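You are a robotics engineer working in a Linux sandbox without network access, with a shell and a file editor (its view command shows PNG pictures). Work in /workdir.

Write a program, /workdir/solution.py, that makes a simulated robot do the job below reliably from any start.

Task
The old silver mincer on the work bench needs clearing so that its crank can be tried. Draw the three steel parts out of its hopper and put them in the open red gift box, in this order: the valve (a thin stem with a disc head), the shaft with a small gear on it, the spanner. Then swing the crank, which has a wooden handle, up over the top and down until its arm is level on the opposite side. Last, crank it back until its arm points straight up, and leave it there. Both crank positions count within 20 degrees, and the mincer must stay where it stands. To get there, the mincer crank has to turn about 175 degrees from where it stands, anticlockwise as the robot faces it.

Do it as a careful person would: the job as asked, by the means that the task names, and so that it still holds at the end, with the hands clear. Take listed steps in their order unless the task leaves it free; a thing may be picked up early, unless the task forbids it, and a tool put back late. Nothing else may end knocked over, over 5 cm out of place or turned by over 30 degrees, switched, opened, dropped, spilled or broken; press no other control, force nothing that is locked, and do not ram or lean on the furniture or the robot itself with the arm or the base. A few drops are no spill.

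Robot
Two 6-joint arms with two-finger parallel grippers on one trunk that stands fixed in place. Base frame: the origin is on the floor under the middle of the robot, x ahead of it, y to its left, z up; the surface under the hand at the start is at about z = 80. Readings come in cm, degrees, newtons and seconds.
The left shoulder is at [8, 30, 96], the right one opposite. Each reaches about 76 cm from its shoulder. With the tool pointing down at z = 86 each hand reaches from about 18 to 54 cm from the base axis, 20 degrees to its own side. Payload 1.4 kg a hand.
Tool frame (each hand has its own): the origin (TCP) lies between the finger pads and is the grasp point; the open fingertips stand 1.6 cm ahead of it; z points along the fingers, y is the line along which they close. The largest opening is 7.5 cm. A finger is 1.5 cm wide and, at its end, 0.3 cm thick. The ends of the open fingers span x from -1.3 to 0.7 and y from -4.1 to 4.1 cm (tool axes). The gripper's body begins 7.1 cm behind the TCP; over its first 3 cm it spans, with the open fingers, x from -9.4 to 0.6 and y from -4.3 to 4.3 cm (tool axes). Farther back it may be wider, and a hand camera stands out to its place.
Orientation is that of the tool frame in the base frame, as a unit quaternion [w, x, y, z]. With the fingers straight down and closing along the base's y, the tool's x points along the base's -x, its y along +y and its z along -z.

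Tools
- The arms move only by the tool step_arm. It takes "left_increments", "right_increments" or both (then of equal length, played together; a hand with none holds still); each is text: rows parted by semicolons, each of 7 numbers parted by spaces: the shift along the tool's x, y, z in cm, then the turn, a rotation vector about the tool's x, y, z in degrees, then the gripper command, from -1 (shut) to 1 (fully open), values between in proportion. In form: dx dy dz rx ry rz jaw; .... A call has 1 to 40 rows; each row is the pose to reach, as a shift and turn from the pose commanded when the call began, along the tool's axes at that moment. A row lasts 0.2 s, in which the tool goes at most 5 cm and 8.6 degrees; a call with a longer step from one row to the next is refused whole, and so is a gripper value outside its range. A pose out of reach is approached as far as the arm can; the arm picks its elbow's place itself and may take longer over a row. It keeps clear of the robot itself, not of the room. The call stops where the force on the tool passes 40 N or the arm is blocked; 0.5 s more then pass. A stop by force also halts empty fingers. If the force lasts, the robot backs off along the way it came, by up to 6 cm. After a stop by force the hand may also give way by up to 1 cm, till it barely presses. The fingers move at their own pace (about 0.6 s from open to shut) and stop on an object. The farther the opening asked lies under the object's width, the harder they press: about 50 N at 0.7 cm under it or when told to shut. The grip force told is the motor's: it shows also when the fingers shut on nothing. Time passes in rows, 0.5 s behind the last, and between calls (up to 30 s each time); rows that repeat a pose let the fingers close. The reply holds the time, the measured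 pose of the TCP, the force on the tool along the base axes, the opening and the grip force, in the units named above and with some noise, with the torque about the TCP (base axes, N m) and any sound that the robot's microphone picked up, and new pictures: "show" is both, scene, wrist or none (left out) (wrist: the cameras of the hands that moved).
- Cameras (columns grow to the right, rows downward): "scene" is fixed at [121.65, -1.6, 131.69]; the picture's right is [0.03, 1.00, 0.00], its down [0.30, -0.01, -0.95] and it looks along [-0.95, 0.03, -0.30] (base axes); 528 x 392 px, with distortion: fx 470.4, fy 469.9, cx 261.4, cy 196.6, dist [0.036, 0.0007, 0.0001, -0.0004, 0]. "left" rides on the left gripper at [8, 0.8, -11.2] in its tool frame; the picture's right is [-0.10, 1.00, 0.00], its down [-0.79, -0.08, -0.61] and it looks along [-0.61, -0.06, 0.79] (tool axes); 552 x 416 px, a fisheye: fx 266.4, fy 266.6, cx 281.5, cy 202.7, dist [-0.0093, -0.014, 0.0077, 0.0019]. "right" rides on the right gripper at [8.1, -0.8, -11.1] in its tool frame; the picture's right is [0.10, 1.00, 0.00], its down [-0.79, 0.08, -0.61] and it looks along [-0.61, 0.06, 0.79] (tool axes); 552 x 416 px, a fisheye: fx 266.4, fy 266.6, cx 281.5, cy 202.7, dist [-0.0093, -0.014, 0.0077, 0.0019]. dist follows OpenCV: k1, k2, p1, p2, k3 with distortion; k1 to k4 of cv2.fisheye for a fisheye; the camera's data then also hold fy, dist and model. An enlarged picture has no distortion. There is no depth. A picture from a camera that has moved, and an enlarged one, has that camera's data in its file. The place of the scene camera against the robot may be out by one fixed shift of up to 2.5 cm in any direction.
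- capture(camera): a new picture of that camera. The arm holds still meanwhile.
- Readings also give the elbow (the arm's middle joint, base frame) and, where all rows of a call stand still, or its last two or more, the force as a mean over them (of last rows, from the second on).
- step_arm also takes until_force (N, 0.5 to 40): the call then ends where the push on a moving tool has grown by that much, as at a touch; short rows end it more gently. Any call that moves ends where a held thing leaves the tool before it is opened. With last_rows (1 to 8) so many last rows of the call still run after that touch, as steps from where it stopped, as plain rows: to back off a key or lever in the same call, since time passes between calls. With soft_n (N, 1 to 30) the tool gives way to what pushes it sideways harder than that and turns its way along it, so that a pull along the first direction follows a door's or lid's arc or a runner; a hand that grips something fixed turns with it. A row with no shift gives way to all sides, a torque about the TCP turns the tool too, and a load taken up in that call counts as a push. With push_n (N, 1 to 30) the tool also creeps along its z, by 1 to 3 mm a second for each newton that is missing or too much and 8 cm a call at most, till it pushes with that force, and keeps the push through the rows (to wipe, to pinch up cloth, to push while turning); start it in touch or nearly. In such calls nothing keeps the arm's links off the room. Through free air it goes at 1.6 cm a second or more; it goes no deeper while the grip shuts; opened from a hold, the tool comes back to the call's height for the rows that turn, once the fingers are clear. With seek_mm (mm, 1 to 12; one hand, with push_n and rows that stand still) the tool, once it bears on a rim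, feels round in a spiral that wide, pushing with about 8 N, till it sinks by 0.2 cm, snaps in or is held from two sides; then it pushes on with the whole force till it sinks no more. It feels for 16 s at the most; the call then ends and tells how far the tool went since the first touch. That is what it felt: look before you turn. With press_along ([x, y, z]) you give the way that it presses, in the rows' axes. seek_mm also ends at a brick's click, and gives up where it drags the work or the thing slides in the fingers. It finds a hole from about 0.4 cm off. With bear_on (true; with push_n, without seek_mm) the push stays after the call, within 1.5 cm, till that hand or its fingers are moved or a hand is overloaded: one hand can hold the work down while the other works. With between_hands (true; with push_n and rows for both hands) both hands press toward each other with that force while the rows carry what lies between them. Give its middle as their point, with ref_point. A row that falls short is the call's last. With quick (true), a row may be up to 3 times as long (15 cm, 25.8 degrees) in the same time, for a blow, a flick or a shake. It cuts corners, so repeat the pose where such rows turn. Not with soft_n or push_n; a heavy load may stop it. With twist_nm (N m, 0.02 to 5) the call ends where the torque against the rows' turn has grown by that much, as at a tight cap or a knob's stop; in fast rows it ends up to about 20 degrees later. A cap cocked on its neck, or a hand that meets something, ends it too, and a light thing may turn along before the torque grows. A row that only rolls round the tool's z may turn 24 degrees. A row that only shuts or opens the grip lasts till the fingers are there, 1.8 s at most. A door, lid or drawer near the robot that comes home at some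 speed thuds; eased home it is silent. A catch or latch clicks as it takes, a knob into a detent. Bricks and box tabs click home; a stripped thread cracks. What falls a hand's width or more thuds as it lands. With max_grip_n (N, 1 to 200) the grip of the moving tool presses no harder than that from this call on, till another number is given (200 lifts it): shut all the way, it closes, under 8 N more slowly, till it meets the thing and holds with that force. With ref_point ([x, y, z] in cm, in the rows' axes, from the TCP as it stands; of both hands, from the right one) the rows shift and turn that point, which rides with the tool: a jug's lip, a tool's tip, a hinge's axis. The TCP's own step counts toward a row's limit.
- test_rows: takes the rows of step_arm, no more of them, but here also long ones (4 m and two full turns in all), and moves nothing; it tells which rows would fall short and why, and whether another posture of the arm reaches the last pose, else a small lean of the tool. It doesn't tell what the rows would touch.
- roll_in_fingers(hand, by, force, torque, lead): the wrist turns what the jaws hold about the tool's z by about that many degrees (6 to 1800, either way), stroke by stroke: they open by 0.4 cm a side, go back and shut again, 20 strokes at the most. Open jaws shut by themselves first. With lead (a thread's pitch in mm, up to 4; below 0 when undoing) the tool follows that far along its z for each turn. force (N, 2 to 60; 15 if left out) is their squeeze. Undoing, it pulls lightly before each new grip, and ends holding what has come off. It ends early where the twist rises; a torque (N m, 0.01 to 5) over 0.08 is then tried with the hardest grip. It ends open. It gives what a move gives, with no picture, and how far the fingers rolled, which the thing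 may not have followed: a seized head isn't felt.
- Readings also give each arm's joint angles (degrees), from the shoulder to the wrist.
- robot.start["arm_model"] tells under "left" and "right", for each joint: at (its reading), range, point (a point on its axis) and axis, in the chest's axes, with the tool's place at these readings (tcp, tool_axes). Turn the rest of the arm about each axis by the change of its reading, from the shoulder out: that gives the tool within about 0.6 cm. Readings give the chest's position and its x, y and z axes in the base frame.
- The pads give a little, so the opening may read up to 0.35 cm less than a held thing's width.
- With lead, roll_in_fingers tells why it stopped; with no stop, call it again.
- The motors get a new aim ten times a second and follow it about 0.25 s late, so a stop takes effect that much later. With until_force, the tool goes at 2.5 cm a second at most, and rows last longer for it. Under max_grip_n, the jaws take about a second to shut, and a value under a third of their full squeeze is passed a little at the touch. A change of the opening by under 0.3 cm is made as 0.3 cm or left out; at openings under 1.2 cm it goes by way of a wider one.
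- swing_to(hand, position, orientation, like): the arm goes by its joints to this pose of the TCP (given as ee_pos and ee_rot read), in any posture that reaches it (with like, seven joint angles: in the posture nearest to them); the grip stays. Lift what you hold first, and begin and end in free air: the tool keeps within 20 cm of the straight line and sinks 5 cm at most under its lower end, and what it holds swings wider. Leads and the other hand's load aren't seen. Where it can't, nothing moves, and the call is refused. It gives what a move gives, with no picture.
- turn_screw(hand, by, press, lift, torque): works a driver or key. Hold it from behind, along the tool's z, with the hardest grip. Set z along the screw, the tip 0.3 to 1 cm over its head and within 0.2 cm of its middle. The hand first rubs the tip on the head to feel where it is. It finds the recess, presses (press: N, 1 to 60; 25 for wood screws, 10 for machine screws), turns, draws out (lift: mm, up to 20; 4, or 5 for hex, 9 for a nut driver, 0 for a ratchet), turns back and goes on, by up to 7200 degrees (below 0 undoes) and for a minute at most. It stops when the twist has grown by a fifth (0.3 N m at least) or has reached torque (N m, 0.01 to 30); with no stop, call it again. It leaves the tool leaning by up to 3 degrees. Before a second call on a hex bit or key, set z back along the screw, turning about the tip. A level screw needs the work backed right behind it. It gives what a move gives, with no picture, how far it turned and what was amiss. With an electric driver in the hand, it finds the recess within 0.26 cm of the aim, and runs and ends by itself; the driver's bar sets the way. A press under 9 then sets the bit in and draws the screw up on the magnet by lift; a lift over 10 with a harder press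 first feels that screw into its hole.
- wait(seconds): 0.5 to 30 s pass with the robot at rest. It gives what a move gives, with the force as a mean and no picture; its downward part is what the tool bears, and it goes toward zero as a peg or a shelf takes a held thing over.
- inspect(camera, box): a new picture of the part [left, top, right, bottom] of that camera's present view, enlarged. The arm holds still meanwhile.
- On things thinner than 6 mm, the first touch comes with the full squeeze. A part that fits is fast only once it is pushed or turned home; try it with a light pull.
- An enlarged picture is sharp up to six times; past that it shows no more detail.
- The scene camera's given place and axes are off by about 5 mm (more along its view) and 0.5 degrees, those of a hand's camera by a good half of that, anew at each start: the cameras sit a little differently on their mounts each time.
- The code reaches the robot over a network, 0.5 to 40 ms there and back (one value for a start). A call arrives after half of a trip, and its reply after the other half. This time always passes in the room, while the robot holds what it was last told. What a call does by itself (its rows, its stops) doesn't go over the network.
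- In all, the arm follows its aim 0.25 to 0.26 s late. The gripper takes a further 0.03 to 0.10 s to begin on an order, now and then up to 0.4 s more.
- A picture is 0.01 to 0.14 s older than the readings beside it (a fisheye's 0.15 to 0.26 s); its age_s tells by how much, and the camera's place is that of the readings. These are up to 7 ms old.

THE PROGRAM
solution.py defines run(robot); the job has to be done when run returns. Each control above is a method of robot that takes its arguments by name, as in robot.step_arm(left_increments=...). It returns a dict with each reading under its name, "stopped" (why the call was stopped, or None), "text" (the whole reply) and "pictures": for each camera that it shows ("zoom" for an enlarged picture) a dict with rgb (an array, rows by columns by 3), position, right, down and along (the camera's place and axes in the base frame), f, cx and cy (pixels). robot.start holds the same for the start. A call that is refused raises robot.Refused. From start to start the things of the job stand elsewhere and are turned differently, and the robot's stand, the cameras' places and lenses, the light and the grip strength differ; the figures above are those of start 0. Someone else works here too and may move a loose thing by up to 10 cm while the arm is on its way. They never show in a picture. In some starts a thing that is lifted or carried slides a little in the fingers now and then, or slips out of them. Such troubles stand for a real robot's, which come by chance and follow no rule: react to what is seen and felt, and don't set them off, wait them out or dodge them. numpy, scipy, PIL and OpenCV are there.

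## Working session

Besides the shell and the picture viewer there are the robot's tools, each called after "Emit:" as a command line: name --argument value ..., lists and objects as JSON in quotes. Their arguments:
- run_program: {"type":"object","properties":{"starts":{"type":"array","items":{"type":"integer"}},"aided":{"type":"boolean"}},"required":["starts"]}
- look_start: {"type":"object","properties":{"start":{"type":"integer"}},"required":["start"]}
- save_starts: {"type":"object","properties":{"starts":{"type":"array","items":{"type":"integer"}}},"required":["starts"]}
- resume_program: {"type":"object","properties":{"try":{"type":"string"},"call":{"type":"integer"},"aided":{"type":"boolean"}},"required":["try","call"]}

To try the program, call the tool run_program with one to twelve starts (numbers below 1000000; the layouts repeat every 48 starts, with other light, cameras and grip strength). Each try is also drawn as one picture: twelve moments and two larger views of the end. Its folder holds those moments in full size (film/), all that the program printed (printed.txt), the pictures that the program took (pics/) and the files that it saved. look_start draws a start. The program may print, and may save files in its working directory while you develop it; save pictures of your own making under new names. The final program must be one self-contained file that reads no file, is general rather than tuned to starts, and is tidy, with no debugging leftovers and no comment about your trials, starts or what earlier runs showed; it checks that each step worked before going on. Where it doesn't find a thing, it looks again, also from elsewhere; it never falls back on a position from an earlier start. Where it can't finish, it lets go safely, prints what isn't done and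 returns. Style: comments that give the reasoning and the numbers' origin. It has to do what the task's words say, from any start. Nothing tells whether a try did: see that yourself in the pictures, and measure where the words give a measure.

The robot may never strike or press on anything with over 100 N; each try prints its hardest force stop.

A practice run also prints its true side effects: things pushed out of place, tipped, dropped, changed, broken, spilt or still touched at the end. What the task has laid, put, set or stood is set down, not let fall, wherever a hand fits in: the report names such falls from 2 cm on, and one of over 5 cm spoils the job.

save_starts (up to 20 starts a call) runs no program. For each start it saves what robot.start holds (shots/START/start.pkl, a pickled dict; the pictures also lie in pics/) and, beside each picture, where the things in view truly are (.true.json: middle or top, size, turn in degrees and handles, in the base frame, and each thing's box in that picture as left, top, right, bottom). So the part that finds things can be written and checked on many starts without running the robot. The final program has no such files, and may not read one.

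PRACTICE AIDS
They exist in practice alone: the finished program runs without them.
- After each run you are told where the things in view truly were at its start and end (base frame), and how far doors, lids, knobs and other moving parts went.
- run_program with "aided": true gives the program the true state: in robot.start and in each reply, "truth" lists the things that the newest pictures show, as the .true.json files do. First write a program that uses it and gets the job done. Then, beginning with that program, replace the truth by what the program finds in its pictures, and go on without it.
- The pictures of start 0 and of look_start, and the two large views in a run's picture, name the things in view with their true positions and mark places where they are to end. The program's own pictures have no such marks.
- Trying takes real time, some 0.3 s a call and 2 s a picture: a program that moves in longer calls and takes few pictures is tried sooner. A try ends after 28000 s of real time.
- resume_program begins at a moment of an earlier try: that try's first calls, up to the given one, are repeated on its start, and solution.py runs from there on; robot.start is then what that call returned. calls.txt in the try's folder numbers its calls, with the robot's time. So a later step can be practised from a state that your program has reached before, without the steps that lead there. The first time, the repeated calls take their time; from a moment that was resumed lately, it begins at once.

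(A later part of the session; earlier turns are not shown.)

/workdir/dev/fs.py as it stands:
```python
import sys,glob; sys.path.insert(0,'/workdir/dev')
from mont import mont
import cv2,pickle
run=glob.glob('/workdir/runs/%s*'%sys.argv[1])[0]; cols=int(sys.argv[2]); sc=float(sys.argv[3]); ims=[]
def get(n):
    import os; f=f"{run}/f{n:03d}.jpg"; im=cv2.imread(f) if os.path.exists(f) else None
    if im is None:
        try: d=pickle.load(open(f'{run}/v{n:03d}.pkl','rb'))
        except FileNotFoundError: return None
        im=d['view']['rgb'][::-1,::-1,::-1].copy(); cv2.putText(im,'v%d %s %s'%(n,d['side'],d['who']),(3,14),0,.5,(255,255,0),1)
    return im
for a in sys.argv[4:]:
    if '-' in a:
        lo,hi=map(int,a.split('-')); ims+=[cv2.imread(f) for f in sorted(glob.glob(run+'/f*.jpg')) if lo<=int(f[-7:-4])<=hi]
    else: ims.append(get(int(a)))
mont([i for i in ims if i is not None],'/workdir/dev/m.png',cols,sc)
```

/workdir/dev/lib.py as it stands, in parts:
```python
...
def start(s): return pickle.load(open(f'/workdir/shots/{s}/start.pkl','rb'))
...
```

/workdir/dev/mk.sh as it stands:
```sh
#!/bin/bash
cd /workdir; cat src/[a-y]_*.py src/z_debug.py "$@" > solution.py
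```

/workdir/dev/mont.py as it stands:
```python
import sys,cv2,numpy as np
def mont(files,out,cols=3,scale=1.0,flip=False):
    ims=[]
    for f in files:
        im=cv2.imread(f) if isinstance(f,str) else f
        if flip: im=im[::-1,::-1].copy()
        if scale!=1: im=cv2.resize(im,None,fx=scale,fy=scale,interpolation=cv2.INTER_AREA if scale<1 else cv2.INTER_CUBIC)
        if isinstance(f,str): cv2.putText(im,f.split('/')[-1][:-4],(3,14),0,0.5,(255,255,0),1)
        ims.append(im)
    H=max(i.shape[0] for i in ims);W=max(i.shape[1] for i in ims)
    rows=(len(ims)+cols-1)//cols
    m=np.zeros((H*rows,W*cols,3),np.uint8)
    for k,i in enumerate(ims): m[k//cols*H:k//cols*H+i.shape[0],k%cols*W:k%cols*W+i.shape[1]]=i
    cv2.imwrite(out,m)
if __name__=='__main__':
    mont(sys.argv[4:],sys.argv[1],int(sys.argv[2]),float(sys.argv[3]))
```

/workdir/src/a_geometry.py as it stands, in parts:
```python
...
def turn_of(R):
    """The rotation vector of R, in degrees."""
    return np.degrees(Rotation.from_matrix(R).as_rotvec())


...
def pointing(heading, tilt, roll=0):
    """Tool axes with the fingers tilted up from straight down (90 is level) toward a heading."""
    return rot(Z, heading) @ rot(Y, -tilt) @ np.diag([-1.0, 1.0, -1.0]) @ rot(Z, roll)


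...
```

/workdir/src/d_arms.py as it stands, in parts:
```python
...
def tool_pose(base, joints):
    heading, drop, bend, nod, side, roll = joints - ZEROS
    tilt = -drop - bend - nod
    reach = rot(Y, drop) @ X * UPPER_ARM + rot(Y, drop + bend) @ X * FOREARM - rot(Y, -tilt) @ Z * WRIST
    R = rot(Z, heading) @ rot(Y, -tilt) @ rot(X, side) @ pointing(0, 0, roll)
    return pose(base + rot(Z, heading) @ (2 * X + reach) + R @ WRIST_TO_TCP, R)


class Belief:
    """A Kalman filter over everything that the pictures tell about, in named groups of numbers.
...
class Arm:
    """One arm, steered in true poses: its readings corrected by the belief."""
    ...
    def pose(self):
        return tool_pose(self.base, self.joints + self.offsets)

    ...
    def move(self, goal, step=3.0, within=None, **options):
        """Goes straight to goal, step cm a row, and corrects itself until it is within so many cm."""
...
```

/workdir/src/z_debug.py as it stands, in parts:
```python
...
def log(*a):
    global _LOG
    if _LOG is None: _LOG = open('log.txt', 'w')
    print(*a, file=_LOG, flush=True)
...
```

View /workdir/runs/013_start23/film.png

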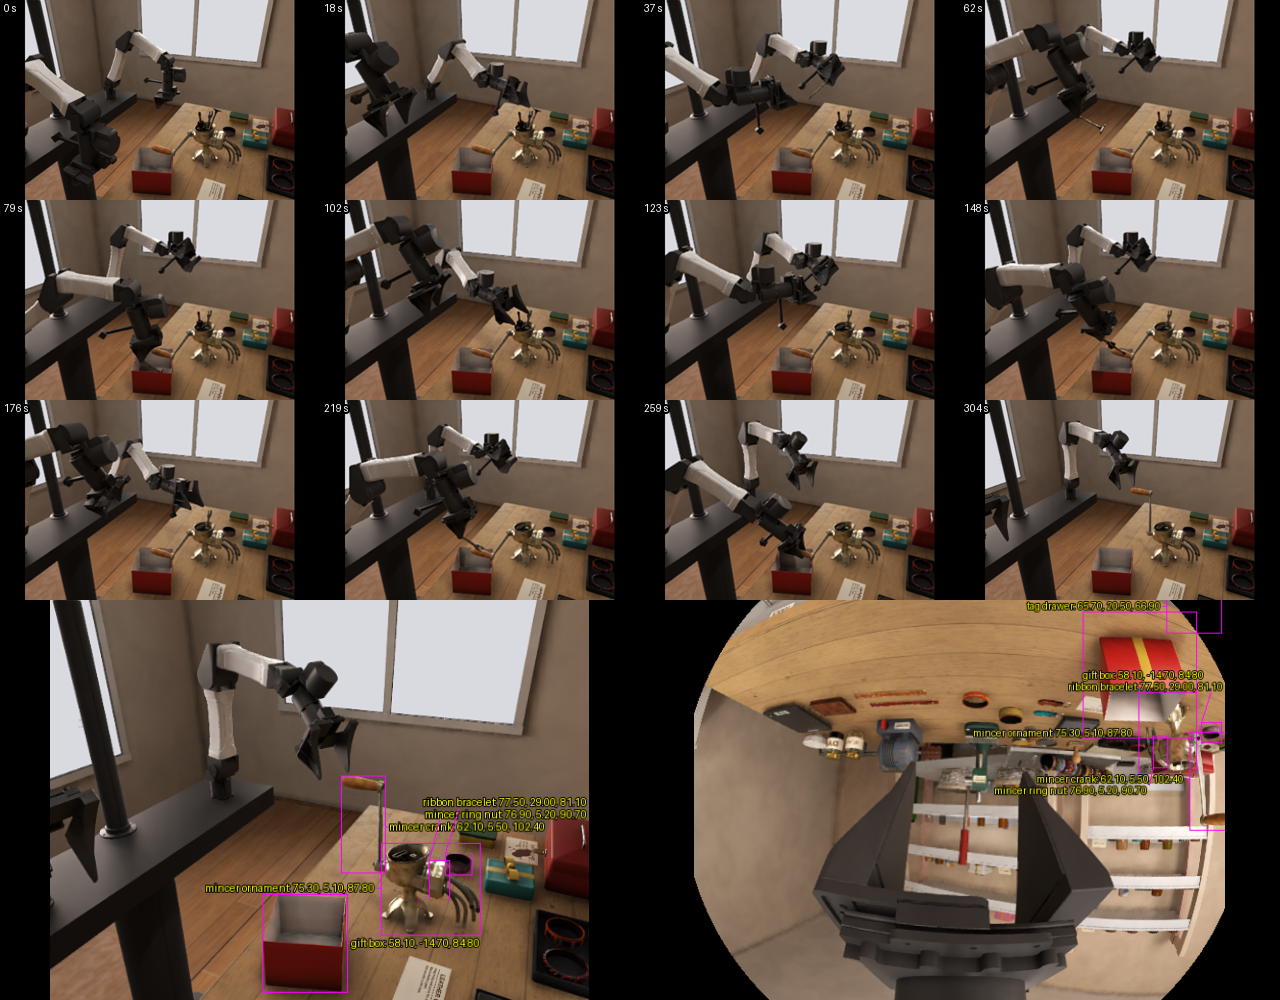

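```bash
cd /workdir && grep -n -B32 -A22 "^STOP" runs/013_start9/log.txt | cut -c1-190 | grep -v "^.*left_\|chest"; echo; grep -n -A45 "^plan 0.26" runs/013_start23/log.txt | cut -c1-170
```

```text
289-  move right lay [ 54.77 -42.14  94.51] err [ 0.1  -0.02 -0.13] 0.3 slack 1.6
290-     200.3 r n2 p [ 54.83 -41.9   93.23] w 0.22/0.0 g 54 F [-10.1   2.    0.5] lead [ 0.04  0.79 -0.9   0.46  0.28  0.16]  
291-  move right lay [ 54.9  -41.97  93.01] err [-0.07  0.07  0.22] 0.2 slack 1.1
292-  fit 109 see_box q 0.64 n 328 score 157 d [ 0.05 -0.15  0.29] [-0.19  1.35 -0.36] chi 5.1 (0.5s)
293-  fit 111 see_part q 0.51 n 75 score 26 d [ 0.04 -0.05 -0.15] [-0.31  0.34 -0.19] chi 2.5 (0.6s)
294-     202.4 r n2 p [ 55.42 -42.18  91.67] w 0.22/0.0 g 54 F [-11.1   1.5  -0.3] lead [-0.16  0.55 -0.31  0.14  0.19  0.47]  
295-  move right lay [ 55.48 -42.25  91.49] err [-0.07  0.07  0.18] 0.4 slack 0.6
296-     203.6 r n3 p [ 55.32 -42.5   90.22] w 0.22/0.0 g 54 F [-5.5  1.   0. ] lead [-0.1   0.58 -0.    0.01 -0.51  0.44]  
297-  move right lay [ 55.32 -42.51  89.99] err [0.01 0.01 0.24] 0.2 slack 0.2
298-     204.7 r n3 p [ 55.25 -42.61  87.96] w 0.22/0.0 g 54 F [-12.3   2.5   0.6] lead [-0.06  1.31 -2.    0.94 -0.38  0.05]  
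299-     205.4 r n1 p [ 55.4  -42.44  88.25] w 0.22/0.0 g 54 F [ 6.5 -1.8  0.6] lead [-0.01  0.98 -1.33  0.89 -0.24  0.01]  
300-  move right lay [ 55.43 -42.5   88.49] err [-0.03  0.06 -0.23] 0.6 slack 0.4
301-     206.4 r n2 p [ 55.22 -42.59  86.55] w 0.22/0.0 g 54 F [-2.4 -0.7  0.3] lead [-0.06 -1.27 -0.01 -0.17  0.3   0.39]  
302-     207.1 r n1 p [ 55.37 -42.6   87.08] w 0.22/0.0 g 55 F [-8.4  1.2  0. ] lead [ 0.04 -1.49  0.66 -0.56  0.19  0.42]  
303-  move right lay [ 55.35 -42.5   86.99] err [ 0.02 -0.1   0.1 ] 0.2 slack 1.0
304-     208.3 r n3 p [ 55.63 -42.54  86.06] w 0.22/0.0 g 54 F [ 8.5 -0.3  1.3] lead [-0.06 -0.65 -0.53  0.35  0.52 -0.31]  
305-     209.1 r n1 p [ 55.56 -42.46  85.94] w 0.22/0.0 g 54 F [ 8.3 -0.9  1. ] lead [-0.1   0.53 -0.13  0.12  0.43 -0.36]  
306-     209.8 r n1 p [ 55.35 -42.41  85.09] w 0.22/0.0 g 54 F [ 3.1 -0.2  1.2] lead [-0.12  0.64 -0.84  0.45  0.47 -0.32]  
307-     210.6 r n1 p [ 55.41 -42.48  85.62] w 0.22/0.0 g 54 F [-8.7  1.7 -1.1] lead [-0.05  0.24 -0.25  0.03  0.46 -0.25]  
308-  move right lay [ 55.46 -42.49  85.49] err [-0.05  0.01  0.13] 0.3 slack 1.6
309-     211.7 r n3 p [ 55.69 -42.4   84.49] w 0.22/0.0 g 54 F [ 4.3  0.5 -0.4] lead [-0.14 -0.97  1.33 -1.02  0.23 -0.24]  
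310-     212.4 r n1 p [ 55.38 -42.48  83.81] w 0.22/0.0 g 54 F [10.4 -1.6  0.3] lead [-0.18 -0.86  0.58 -0.48 -0.17 -0.22]  
311-  move right lay [ 55.44 -42.5   83.99] err [-0.06  0.02 -0.17] 0.1 slack 2.0
312-     213.4 r n2 p [ 55.82 -42.36  82.96] w 0.22/0.0 g 54 F [-2.4  0.   1.9] lead [ 0.15  0.92  0.19 -0.4  -0.09  0.31]  
313-     214.1 r n1 p [ 55.81 -42.44  82.85] w 0.22/0.0 g 54 F [ 4.5 -1.   6.6] lead [ 0.1   1.36  0.73 -1.1   0.86  0.36]  
314-     214.8 r n1 p [ 55.82 -42.45  82.82] w 0.22/0.0 g 54 F [ 1.8 -0.7  5.7] lead [ 0.17  1.74  0.81 -1.34  1.21  0.36]  
315-     215.6 r n1 p [ 55.85 -42.45  82.81] w 0.22/0.0 g 54 F [0.7 0.2 6.6] lead [ 0.16  1.96  1.09 -1.72  1.55  0.35]  
316-     216.3 r n1 p [ 55.87 -42.44  82.79] w 0.22/0.0 g 54 F [ 4.1 -1.2  8.1] lead [ 0.12  2.28  1.12 -1.86  1.99  0.39]  
317-     217.0 r n1 p [ 55.92 -42.43  82.81] w 0.22/0.0 g 54 F [ 7.4 -0.2  8.8] lead [ 0.15  1.94  2.47 -2.91  2.26  0.27]  
318-  move right lay [ 55.88 -42.33  82.49] err [ 0.04 -0.1   0.32] 0.3 slack 1.2
319-release [ 0.07 -0.91  2.6 ] [-1.   -0.   -0.02]
320-     218.8 r n1 p [ 55.62 -42.65  83.01] w 1.41/1.4 g 0 F [-5.3  1.  -0.1] lead [0. 0. 0. 0. 0. 0.]  
321:STOP clock: 218.8
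331-right_ee_pos: [55.88, -43.22, 82.72]
332-right_ee_rot: [0.149, 0.783, 0.579, -0.173]
333-right_wrist_force: [-5.3, 1.0, -0.1]
334-right_mean force: [-4.44, 0.71, -0.53]
335-right_torque: [-0.02, -0.03, 0.0]
336-right_width: 1.41
337-right_grasp_force: 0.0
338-right_joint angles: [-11.0, 66.0, 0.0, 37.2, 77.6, 116.4, 96.3]
339-right_elbow: [31.61, -35.01, 106.71]
340-right hand out of reach, approached as far as the arm can: row 1 (row 1: the arm can't take that pose from this posture; short by 0.0 cm and 3.0 degrees)
341-right joints allow a turn about the tool's z of: [20.0, -10.0]

286:plan 0.2618225125589424
287-     215.6 r n13 p [ 47.08 -20.67 108.69] w 0.23/0.0 g 60 F [-8.5 -0.7 -7.2] lead [-0.12  0.63 -0.61  0.24 -0.44  0.28]  
288-  move right lay [ 47.02 -20.71 108.49] err [0.06 0.04 0.2 ] 0.7 slack 1.4
289-     216.5 r n2 p [ 49.99 -20.14 103.25] w 0.23/0.0 g 60 F [-6.4 -1.  -3.2] lead [ 0.2   0.18  0.82 -0.92 -0.37  0.07]  
290-  move right lay [ 49.94 -20.04 103.49] err [ 0.05 -0.09 -0.24] 0.6 slack 2.8
291-  fit 105 see_box q 0.56 n 212 score 87 d [ 0.07  0.05 -0.37] [-0.37 -0.07 -0.02] chi 1.1 (0.4s)
292-  fit 107 see_part q 0.43 n 12 score 3 d [-0.01  0.02  0.  ] [-0.03  0.   -0.07] chi 0.1 (0.6s)
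293-     218.8 r n3 p [ 53.88 -19.04 101.44] w 0.23/0.0 g 60 F [-12.6  -3.8  -5.8] lead [ 0.17  1.27 -1.7   1.05 -0.14  0.09]  
294-  move right lay [ 53.9  -19.01 101.48] err [-0.02 -0.04 -0.04] 0.3 slack 1.2
295-     219.8 r n2 p [ 53.94 -19.15 100.08] w 0.23/0.0 g 60 F [0.4 0.9 1.1] lead [-0.16  0.97 -0.85  0.29  0.23 -0.18]  
296-  move right lay [ 54.02 -19.18  99.98] err [-0.07  0.03  0.1 ] 0.2 slack 1.3
297-     220.9 r n3 p [ 54.39 -19.27  97.89] w 0.23/0.0 g 60 F [4.4 1.1 1.8] lead [-0.02  0.4  -0.11 -0.34 -0.01 -0.4 ]  
298-     221.6 r n1 p [ 54.45 -19.31  99.04] w 0.23/0.0 g 60 F [11.4  2.7  3.6] lead [-0.08 -0.72  0.36 -0.25  0.14 -0.18]  
299-     222.3 r n1 p [ 54.42 -19.51  98.42] w 0.23/0.0 g 60 F [9.3 2.6 3. ] lead [ 0.02 -0.78  0.6  -0.71 -0.07  0.24]  
300-  move right lay [ 54.37 -19.32  98.48] err [ 0.05 -0.19 -0.06] 0.3 slack 1.5
301-     223.2 r n2 p [ 54.44 -19.45  96.47] w 0.23/0.0 g 60 F [2.5 1.5 2.7] lead [ 0.05  0.07  0.43 -0.48 -0.38 -0.24]  
302-     224.0 r n1 p [ 54.36 -19.61  96.83] w 0.23/0.0 g 60 F [-1.9 -0.6 -3.6] lead [ 0.05 -1.03 -0.56  0.15 -0.18 -0.26]  
303-  move right lay [ 54.44 -19.58  96.98] err [-0.08 -0.02 -0.15] 0.4 slack 1.8
304-  fit 109 see_box q 0.60 n 266 score 119 d [-0.12  0.12  0.34] [ 0.13 -0.3   0.66] chi 0.5 (0.4s)
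305-  fit 111 see_part q 0.38 n 12 score 3 d [-0.01  0.02  0.  ] [-0.03  0.   -0.07] chi 0.1 (0.6s)
306-     226.0 r n2 p [ 54.62 -19.5   95.64] w 0.23/0.0 g 60 F [-11.4  -2.4  -6. ] lead [ 0.1   0.43 -0.06  0.1   0.4  -0.4 ]  
307-  move right lay [ 54.53 -19.48  95.48] err [ 0.1  -0.02  0.16] 0.3 slack 1.3
308-     227.2 r n3 p [ 54.55 -19.54  93.68] w 0.23/0.0 g 60 F [13.2  3.3  3. ] lead [ 0.15 -1.23  0.62 -0.77 -0.09 -0.32]  
309-     228.0 r n1 p [ 54.7  -19.44  94.15] w 0.23/0.0 g 60 F [ 0.5  0.3 -1.6] lead [ 0.1  -0.7  -0.88 -0.03  0.18 -0.39]  
310-  move right lay [ 54.57 -19.45  93.98] err [0.13 0.01 0.16] 0.7 slack 2.0
311-     229.1 r n3 p [ 54.46 -19.38  92.49] w 0.23/0.0 g 60 F [6.5 0.6 3.2] lead [ 0.08  0.99 -0.36  0.11  0.01 -0.21]  
312-  move right lay [ 54.7  -19.38  92.48] err [-0.24  0.01  0.01] 0.4 slack 2.3
313-     230.0 r n2 p [ 54.3  -19.52  89.97] w 0.23/0.0 g 60 F [8.7 1.8 1.1] lead [ 0.06  0.31 -0.85 -0.04 -0.07 -0.08]  
314-     230.8 r n1 p [ 54.58 -19.39  91.19] w 0.23/0.0 g 60 F [-2.2 -0.8 -3.1] lead [ 0.01 -0.82 -0.83  0.04  0.44 -0.39]  
315-  move right lay [ 54.7  -19.38  90.98] err [-0.12 -0.01  0.21] 0.3 slack 2.9
316-     231.9 r n3 p [ 55.01 -19.37  89.65] w 0.23/0.0 g 60 F [1.9 0.4 0.5] lead [ 0.05 -1.18  1.11 -1.11  0.01 -0.02]  
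317-     232.6 r n1 p [ 54.72 -19.38  89.16] w 0.23/0.0 g 60 F [13.5  2.   0.9] lead [ 0.03 -1.19  0.43 -0.65  0.31  0.02]  
318-     233.3 r n1 p [ 54.84 -19.33  89.88] w 0.23/0.0 g 60 F [-1.  -0.2 -1.9] lead [ 0.02 -0.76 -0.35 -0.04  0.28 -0.09]  
319-     234.1 r n1 p [ 54.96 -19.33  89.6 ] w 0.23/0.0 g 60 F [2.1 1.1 2.1] lead [ 0.09  0.59  0.53 -0.51  0.14 -0.04]  
320-  move right lay [ 54.82 -19.36  89.48] err [0.14 0.03 0.12] 0.4 slack 3.5
321-     235.2 r n3 p [ 55.05 -19.55  87.47] w 0.23/0.0 g 60 F [2.8 0.4 0.4] lead [ 0.14  0.39 -0.15 -0.18 -0.17 -0.18]  
322-     235.9 r n1 p [ 55.01 -19.58  87.96] w 0.23/0.0 g 60 F [-0.5  0.4 -2.2] lead [ 0.25 -1.01 -0.48 -0.28 -0.04  0.2 ]  
323-  move right lay [ 55.18 -19.4   87.98] err [-0.17 -0.18 -0.02] 0.6 slack 4.0
324-     236.8 r n2 p [ 55.54 -19.42  86.54] w 0.23/0.0 g 60 F [ 7.3  0.8 -0.2] lead [-0.22 -1.54  1.45 -1.13  0.54 -0.33]  
325-     237.6 r n1 p [ 55.23 -19.45  86.53] w 0.23/0.0 g 60 F [6.1 2.1 0.8] lead [-0.06 -1.14  0.82 -0.61  0.05 -0.09]  
326-  move right lay [ 55.26 -19.5   86.48] err [-0.03  0.05  0.05] 0.5 slack 4.9
327-release [ 0.43 -3.73  4.37] [ 0.83 -0.12 -0.54]
328-     238.5 r n1 p [ 55.22 -19.45  86.54] w 1.42/1.4 g 0 F [7.1 2.3 0.7] lead [-0.06 -1.11  0.78 -0.61  0.07 -0.2 ]  
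329-     241.3 r n11 p [ 53.67 -19.11 102.12] w 1.42/1.4 g 0 F [-1.   0.  -0.9] lead [ 0.13 -0.36 -0.31  0.15 -0.01  0.54]  
330-     242.2 r n2 p [ 50.   -19.88 103.46] w 1.42/1.4 g 0 F [6.2 0.9 2.9] lead [-0.32 -0.84  0.95 -0.74  0.18  0.42]  
331-  move right lay [ 49.94 -20.04 103.49] err [ 0.05  0.17 -0.03] 0.1 slack 2.8
```

```bash
cd /workdir && python dev/fs.py 013_start23 5 0.58 55-80 105-111 && cp dev/m.png dev/m2.png && cat > dev/e6.py <<'E'
def run(robot):
    import re
    arm=Arm(robot,'right',Belief())
    arm.move(pose([48,-35,112],pointing(0,50)))
    here=tool_pose(arm.base,arm.aim)
    rolls=np.arange(-115,116,10)
    print(robot.start['arm_model']['right']['joints'] if 'joints' in robot.start['arm_model']['right'] else robot.start['arm_model']['right'], file=open('model.txt','w'))
    for nod in (-85,-70,-50,0,50,62,72,80,87):
        for side in (-80,-60,-40,-20,0,20,40,60,80):
            rows=[inv(here)@tool_pose(arm.base,np.array([0,50,50,nod,side,r])) for r in rolls]
            text=";".join(" ".join("%.4f"%v for v in (*T[:3,3],*turn_of(T[:3,:3]),1)) for T in rows)
            try: r=robot.test_rows(right_increments=text)['text']
            except Exception as e: r=str(e)
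            log(nod,side,r.replace('\n',' | ')[:400])
E
bash dev/mk.sh dev/e6.py
```

```text
(no output)
```

View /workdir/dev/m2.png

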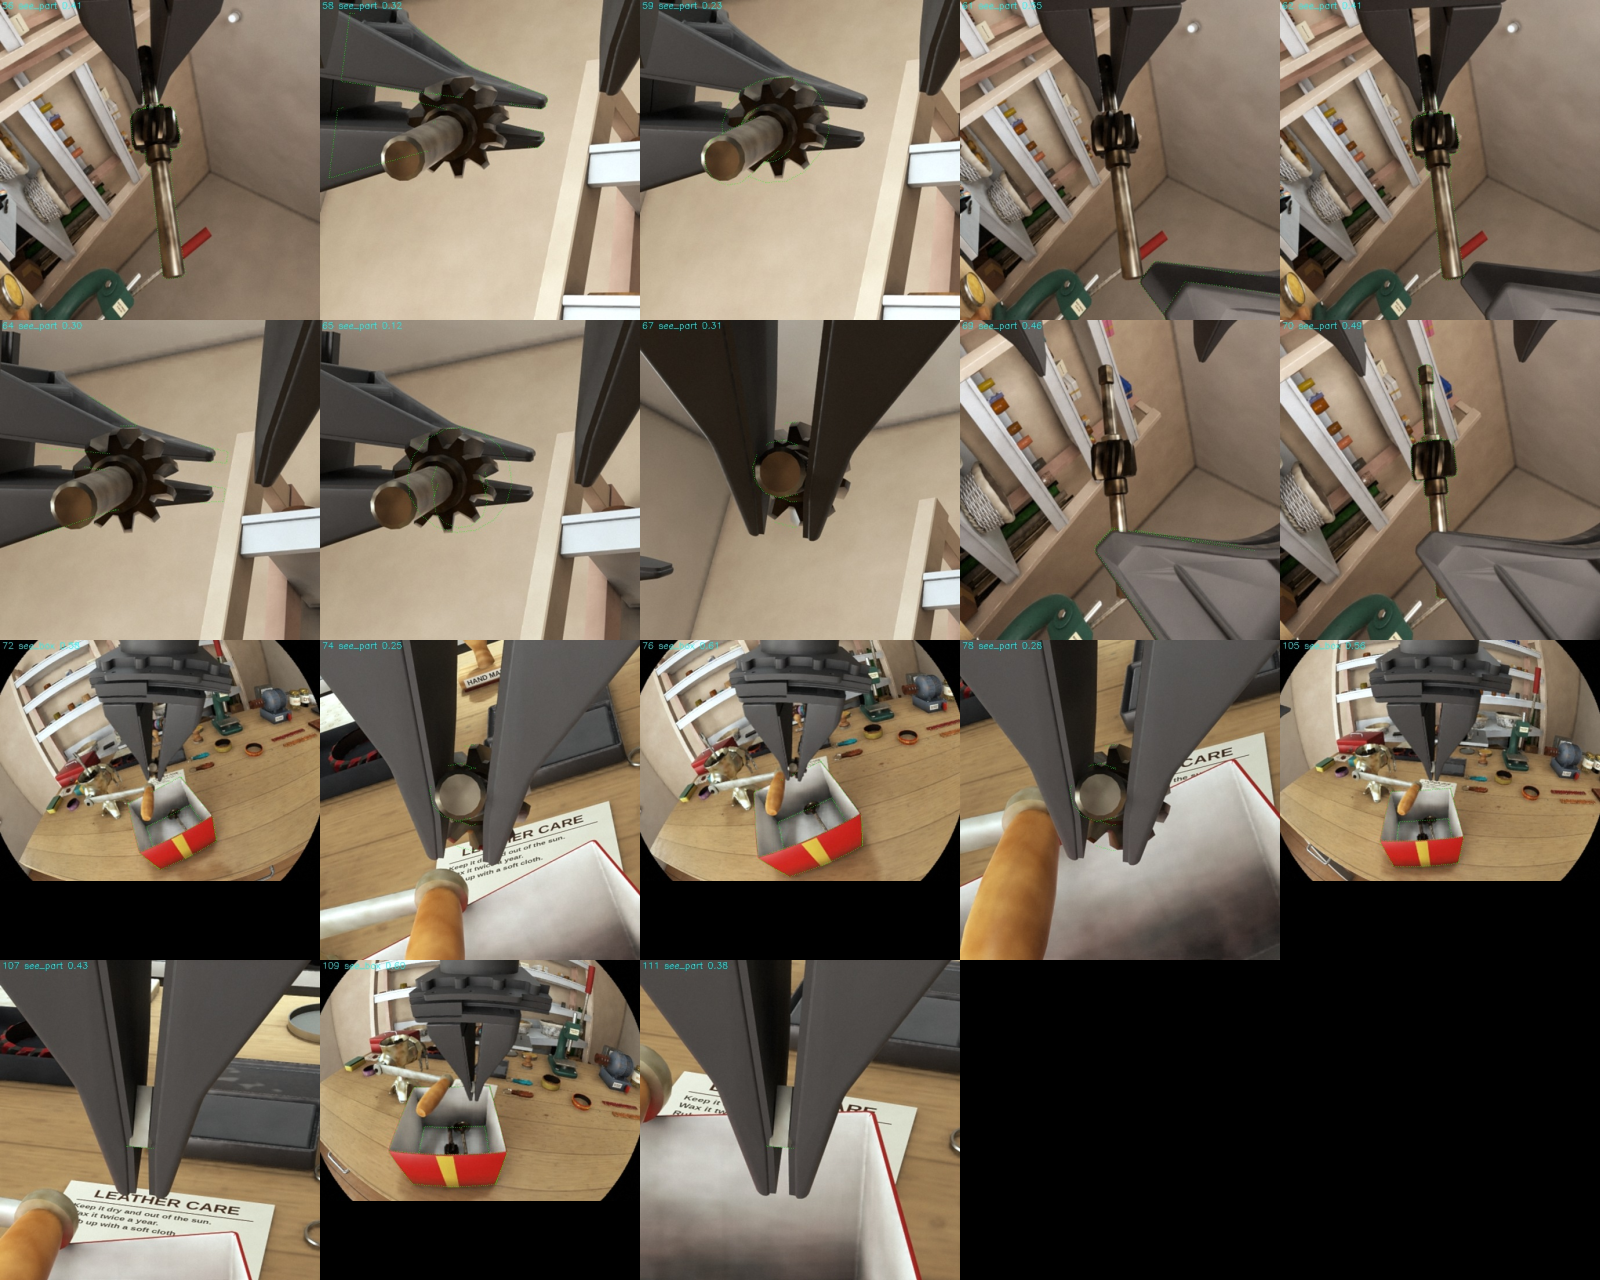

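Emit:
run_program --starts '[9]'

```text
start 9: the program ran to its end; ended at 5 s after 82 calls; force stops 0; side effects: none; picture: runs/014_start9/film.png
truly, at the start (base frame, cm): engine valve middle [63.3, 0.3, 97.8], turned 65.0 degrees; gift box middle [54.7, -43.7, 84.8], turned 75.0 degrees; pinion shaft middle [59.8, -3.2, 98.0], turned 65.0 degrees; old spanner middle [62.0, 0.2, 97.5], turned 65.0 degrees; mincer crank middle [52.6, -11.6, 91.9], turned to -56.8 degrees (shut 0.0, open 360.0); strap drawer middle [55.7, -35.0, 66.9], slid to 0.0 (shut 0.0, open 32.0); ribbon bracelet middle [67.5, 24.0, 81.1], turned -90.0 degrees; tag drawer middle [55.7, 15.5, 66.9], slid to 0.0 (shut 0.0, open 32.0); leather key fob middle [70.0, -30.9, 80.3], turned -90.0 degrees; brown fob key ring middle [70.0, -26.8, 80.3], turned to -0.1 degrees (shut -120.0, open 120.0); care card middle [68.5, -17.2, 80.1], turned -90.0 degrees; sponge middle [70.0, 40.0, 81.6]; corded bracelet middle [70.0, -49.0, 80.8], turned -90.0 degrees; mincer ornament middle [65.8, -0.1, 87.8], turned 90.0 degrees; leather key fob middle [76.5, -30.9, 80.3], turned -90.0 degrees; ribbon bracelet middle [77.5, -40.0, 81.2], turned -90.0 degrees
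truly, at the end (base frame, cm): engine valve middle [63.3, 0.3, 97.8], turned 65.0 degrees; gift box middle [54.7, -43.7, 84.8], turned 75.0 degrees; pinion shaft middle [59.8, -3.2, 98.0], turned 65.0 degrees; old spanner middle [62.0, 0.2, 97.5], turned 65.0 degrees; mincer crank middle [52.6, -11.6, 91.9], turned to -56.8 degrees (shut 0.0, open 360.0); ribbon bracelet middle [67.5, 24.0, 81.1], turned -90.0 degrees; tag drawer middle [55.7, 15.5, 66.9], slid to 0.0 (shut 0.0, open 32.0); sponge middle [70.0, 40.0, 81.6]; mincer ornament middle [65.8, -0.1, 87.8], turned 90.0 degrees; leather key fob middle [70.0, -30.9, 80.3], turned -90.0 degrees; brown fob key ring middle [70.0, -26.8, 80.3], turned to -0.1 degrees (shut -120.0, open 120.0); mincer ring nut middle [67.3, 0.1, 90.7], turned to 0.0 degrees (shut 0.0, open 120.0); corded bracelet middle [70.0, -49.0, 80.8], turned -90.0 degrees; care card middle [68.5, -17.2, 80.1], turned -90.0 degrees; stained card middle [81.2, 39.0, 80.1], turned -88.0 degrees; leather key fob middle [76.5, -30.9, 80.3], turned -90.0 degrees
truly, parts that move: mincer crank turns from 0 (shut) to 360 (open) degrees: -56.8 at the start, -56.8 to -56.8 on the way, -56.8 at the end; strap drawer slides from 0 (shut) to 320 (open) mm: 0 at the start, 0 to 0 on the way, 0 at the end; tag drawer slides from 0 (shut) to 320 (open) mm: 0 at the start, 0 to 0 on the way, 0 at the end; brown fob key ring turns from -120 (shut) to 120 (open) degrees: -0.1 at the start, -0.1 to -0.1 on the way, -0.1 at the end; mincer ring nut turns from 0 (shut) to 120 (open) degrees: 0 at the start, 0 to 0 on the way, 0 at the end
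```

```bash
cd /workdir && cut -c1-250 runs/014_start9/log.txt | sed -n '5,200p' | awk 'NR%1==0' | sed 's/the arm can.t take that pose from this posture/POSTURE/g; s/right hand//g' | cut -c1-200 | head -90
```

```text
-85 -60  would fall short: row 23 (row 23: the arm is stretched; short by 0.4 cm and 220.0 degrees; another posture of the arm reaches the last pose)
-85 -40 every row is in reach
-85 -20 every row is in reach
-85 0 every row is in reach
-85 20  would fall short: row 1 (row 1: joint 4 at its end (1 is at the shoulder); short by 5.9 cm and 34.0 degrees; another posture of the arm reaches the last pose)
-85 40  would fall short: row 1, 2, 3 (row 1: joint 4 at its end (1 is at the shoulder); short by 8.8 cm and 55.0 degrees; another posture of the arm reaches the last pose)
-85 60  would fall short: row 1, 2, 3 (row 1: joint 4 at its end (1 is at the shoulder); short by 24.5 cm and 146.0 degrees; another posture of the arm reaches the last pose)
-85 80  would fall short: row 1, 2, 3, 4, 5 (row 1: joint 4 at its end (1 is at the shoulder); short by 22.9 cm and 130.0 degrees; another posture of the arm reaches the last pose)
-70 -80  would fall short: row 22 (row 22: the arm is stretched; short by 0.5 cm and 216.0 degrees; another posture of the arm reaches the last pose)
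-70 -60  would fall short: row 24 (row 24: the arm is stretched; short by 0.5 cm and 229.0 degrees; another posture of the arm reaches the last pose)
-70 -40 every row is in reach
-70 -20 every row is in reach
-70 0 every row is in reach
-70 20 every row is in reach
-70 40 every row is in reach
-70 60  would fall short: row 1, 2 (row 1: joint 4 at its end (1 is at the shoulder); short by 25.4 cm and 155.0 degrees; another posture of the arm reaches the last pose)
-70 80  would fall short: row 1, 2, 3, 4 (row 1: joint 4 at its end (1 is at the shoulder); short by 23.8 cm and 140.0 degrees; another posture of the arm reaches the last pose)
-50 -80  would fall short: row 24 (row 24: the arm is stretched; short by 0.5 cm and 217.0 degrees; another posture of the arm reaches the last pose)
-50 -60 every row is in reach
-50 -40 every row is in reach
-50 -20 every row is in reach
-50 0 every row is in reach
-50 20 every row is in reach
-50 40 every row is in reach
-50 60 every row is in reach
-50 80  would fall short: row 1, 2 (row 1: joint 4 at its end (1 is at the shoulder); short by 24.6 cm and 154.0 degrees; another posture of the arm reaches the last pose)
0 -80  would fall short: row 1, 2, 3, 4 (row 1: POSTURE; short by 10.5 cm and 70.0 degrees; another posture of the arm reaches the last pose)
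0 -60 every row is in reach
0 -40 every row is in reach
0 -20 every row is in reach
0 0 every row is in reach
0 20 every row is in reach
0 40 every row is in reach
0 60 every row is in reach
0 80 every row is in reach
50 -80  would fall short: row 1, 2, 3, 4, 5 (row 1: joint 4 at its end (1 is at the shoulder); short by 11.6 cm and 105.0 degrees; another posture of the arm reaches the last pose)
50 -60  would fall short: row 1 (row 1: joint 4 at its end (1 is at the shoulder); short by 11.1 cm and 79.0 degrees; another posture of the arm reaches the last pose)
50 -40 every row is in reach
50 -20 every row is in reach
50 0 every row is in reach
50 20 every row is in reach
50 40 every row is in reach
50 60 every row is in reach
50 80 every row is in reach
62 -80  would fall short: row 1, 2, 3, 4, 5 (row 1: joint 4 at its end (1 is at the shoulder); short by 11.7 cm and 115.0 degrees; another posture of the arm reaches the last pose)
62 -60  would fall short: row 1 (row 1: joint 4 at its end (1 is at the shoulder); short by 11.5 cm and 89.0 degrees; another posture of the arm reaches the last pose)
62 -40 every row is in reach
62 -20 every row is in reach
62 0 every row is in reach
62 20 every row is in reach
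62 40 every row is in reach
62 60 every row is in reach
62 80 every row is in reach
72 -80  would fall short: row 1, 2, 3, 4, 5, 6 (row 1: joint 4 at its end (1 is at the shoulder); short by 11.6 cm and 123.0 degrees; another posture of the arm reaches the last pose)
72 -60  would fall short: row 1, 2, 3 (row 1: joint 4 at its end (1 is at the shoulder); short by 11.7 cm and 98.0 degrees; another posture of the arm reaches the last pose)
72 -40 every row is in reach
72 -20 every row is in reach
72 0 every row is in reach
72 20 every row is in reach
72 40 every row is in reach
72 60 every row is in reach
72 80 every row is in reach
80 -80  would fall short: row 1, 2, 3, 4, 5, 6, 7 (row 1: joint 4 at its end (1 is at the shoulder); short by 11.5 cm and 129.0 degrees; another posture of the arm reaches the last pose)
80 -60  would fall short: row 1, 2, 3, 4 (row 1: joint 4 at its end (1 is at the shoulder); short by 11.9 cm and 107.0 degrees; another posture of the arm reaches the last pose)
80 -40  would fall short: row 1 (row 1: joint 4 at its end (1 is at the shoulder); short by 9.8 cm and 72.0 degrees; another posture of the arm reaches the last pose)
80 -20 every row is in reach
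80 0 every row is in reach
80 20 every row is in reach
80 40 every row is in reach
80 60 every row is in reach
80 80 every row is in reach
87 -80  would fall short: row 1, 2, 3, 4, 5, 6, 7 (row 1: joint 4 at its end (1 is at the shoulder); short by 11.4 cm and 135.0 degrees; another posture of the arm reaches the last pose)
87 -60  would fall short: row 1, 2, 3, 4, 5 (row 1: joint 4 at its end (1 is at the shoulder); short by 11.8 cm and 113.0 degrees; another posture of the arm reaches the last pose)
87 -40  would fall short: row 1, 2 (row 1: joint 4 at its end (1 is at the shoulder); short by 10.9 cm and 85.0 degrees; another posture of the arm reaches the last pose)
87 -20  would fall short: row 1 (row 1: joint 4 at its end (1 is at the shoulder); short by 5.5 cm and 36.0 degrees; another posture of the arm reaches the last pose)
87 0 every row is in reach
87 20 every row is in reach
87 40 every row is in reach
87 60 every row is in reach
87 80 every row is in reach
```

```bash
cd /workdir && python - <<'E'
import cv2,numpy as np
ims=[cv2.imread('runs/013_start23/f%03d.jpg'%n) for n in (56,70,58)]+[cv2.imread('runs/013_start0/f%03d.jpg'%n) for n in (54,55,66)]
print([i.shape for i in ims])
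ims=[cv2.resize(i,(600,600)) if False else i for i in ims]
import sys; sys.path.insert(0,'dev')
from mont import mont
mont(ims,'dev/m.png',3,1.0)
E
```

```text
[(552, 552, 3), (552, 552, 3), (552, 552, 3), (552, 552, 3), (552, 552, 3), (552, 552, 3)]
```

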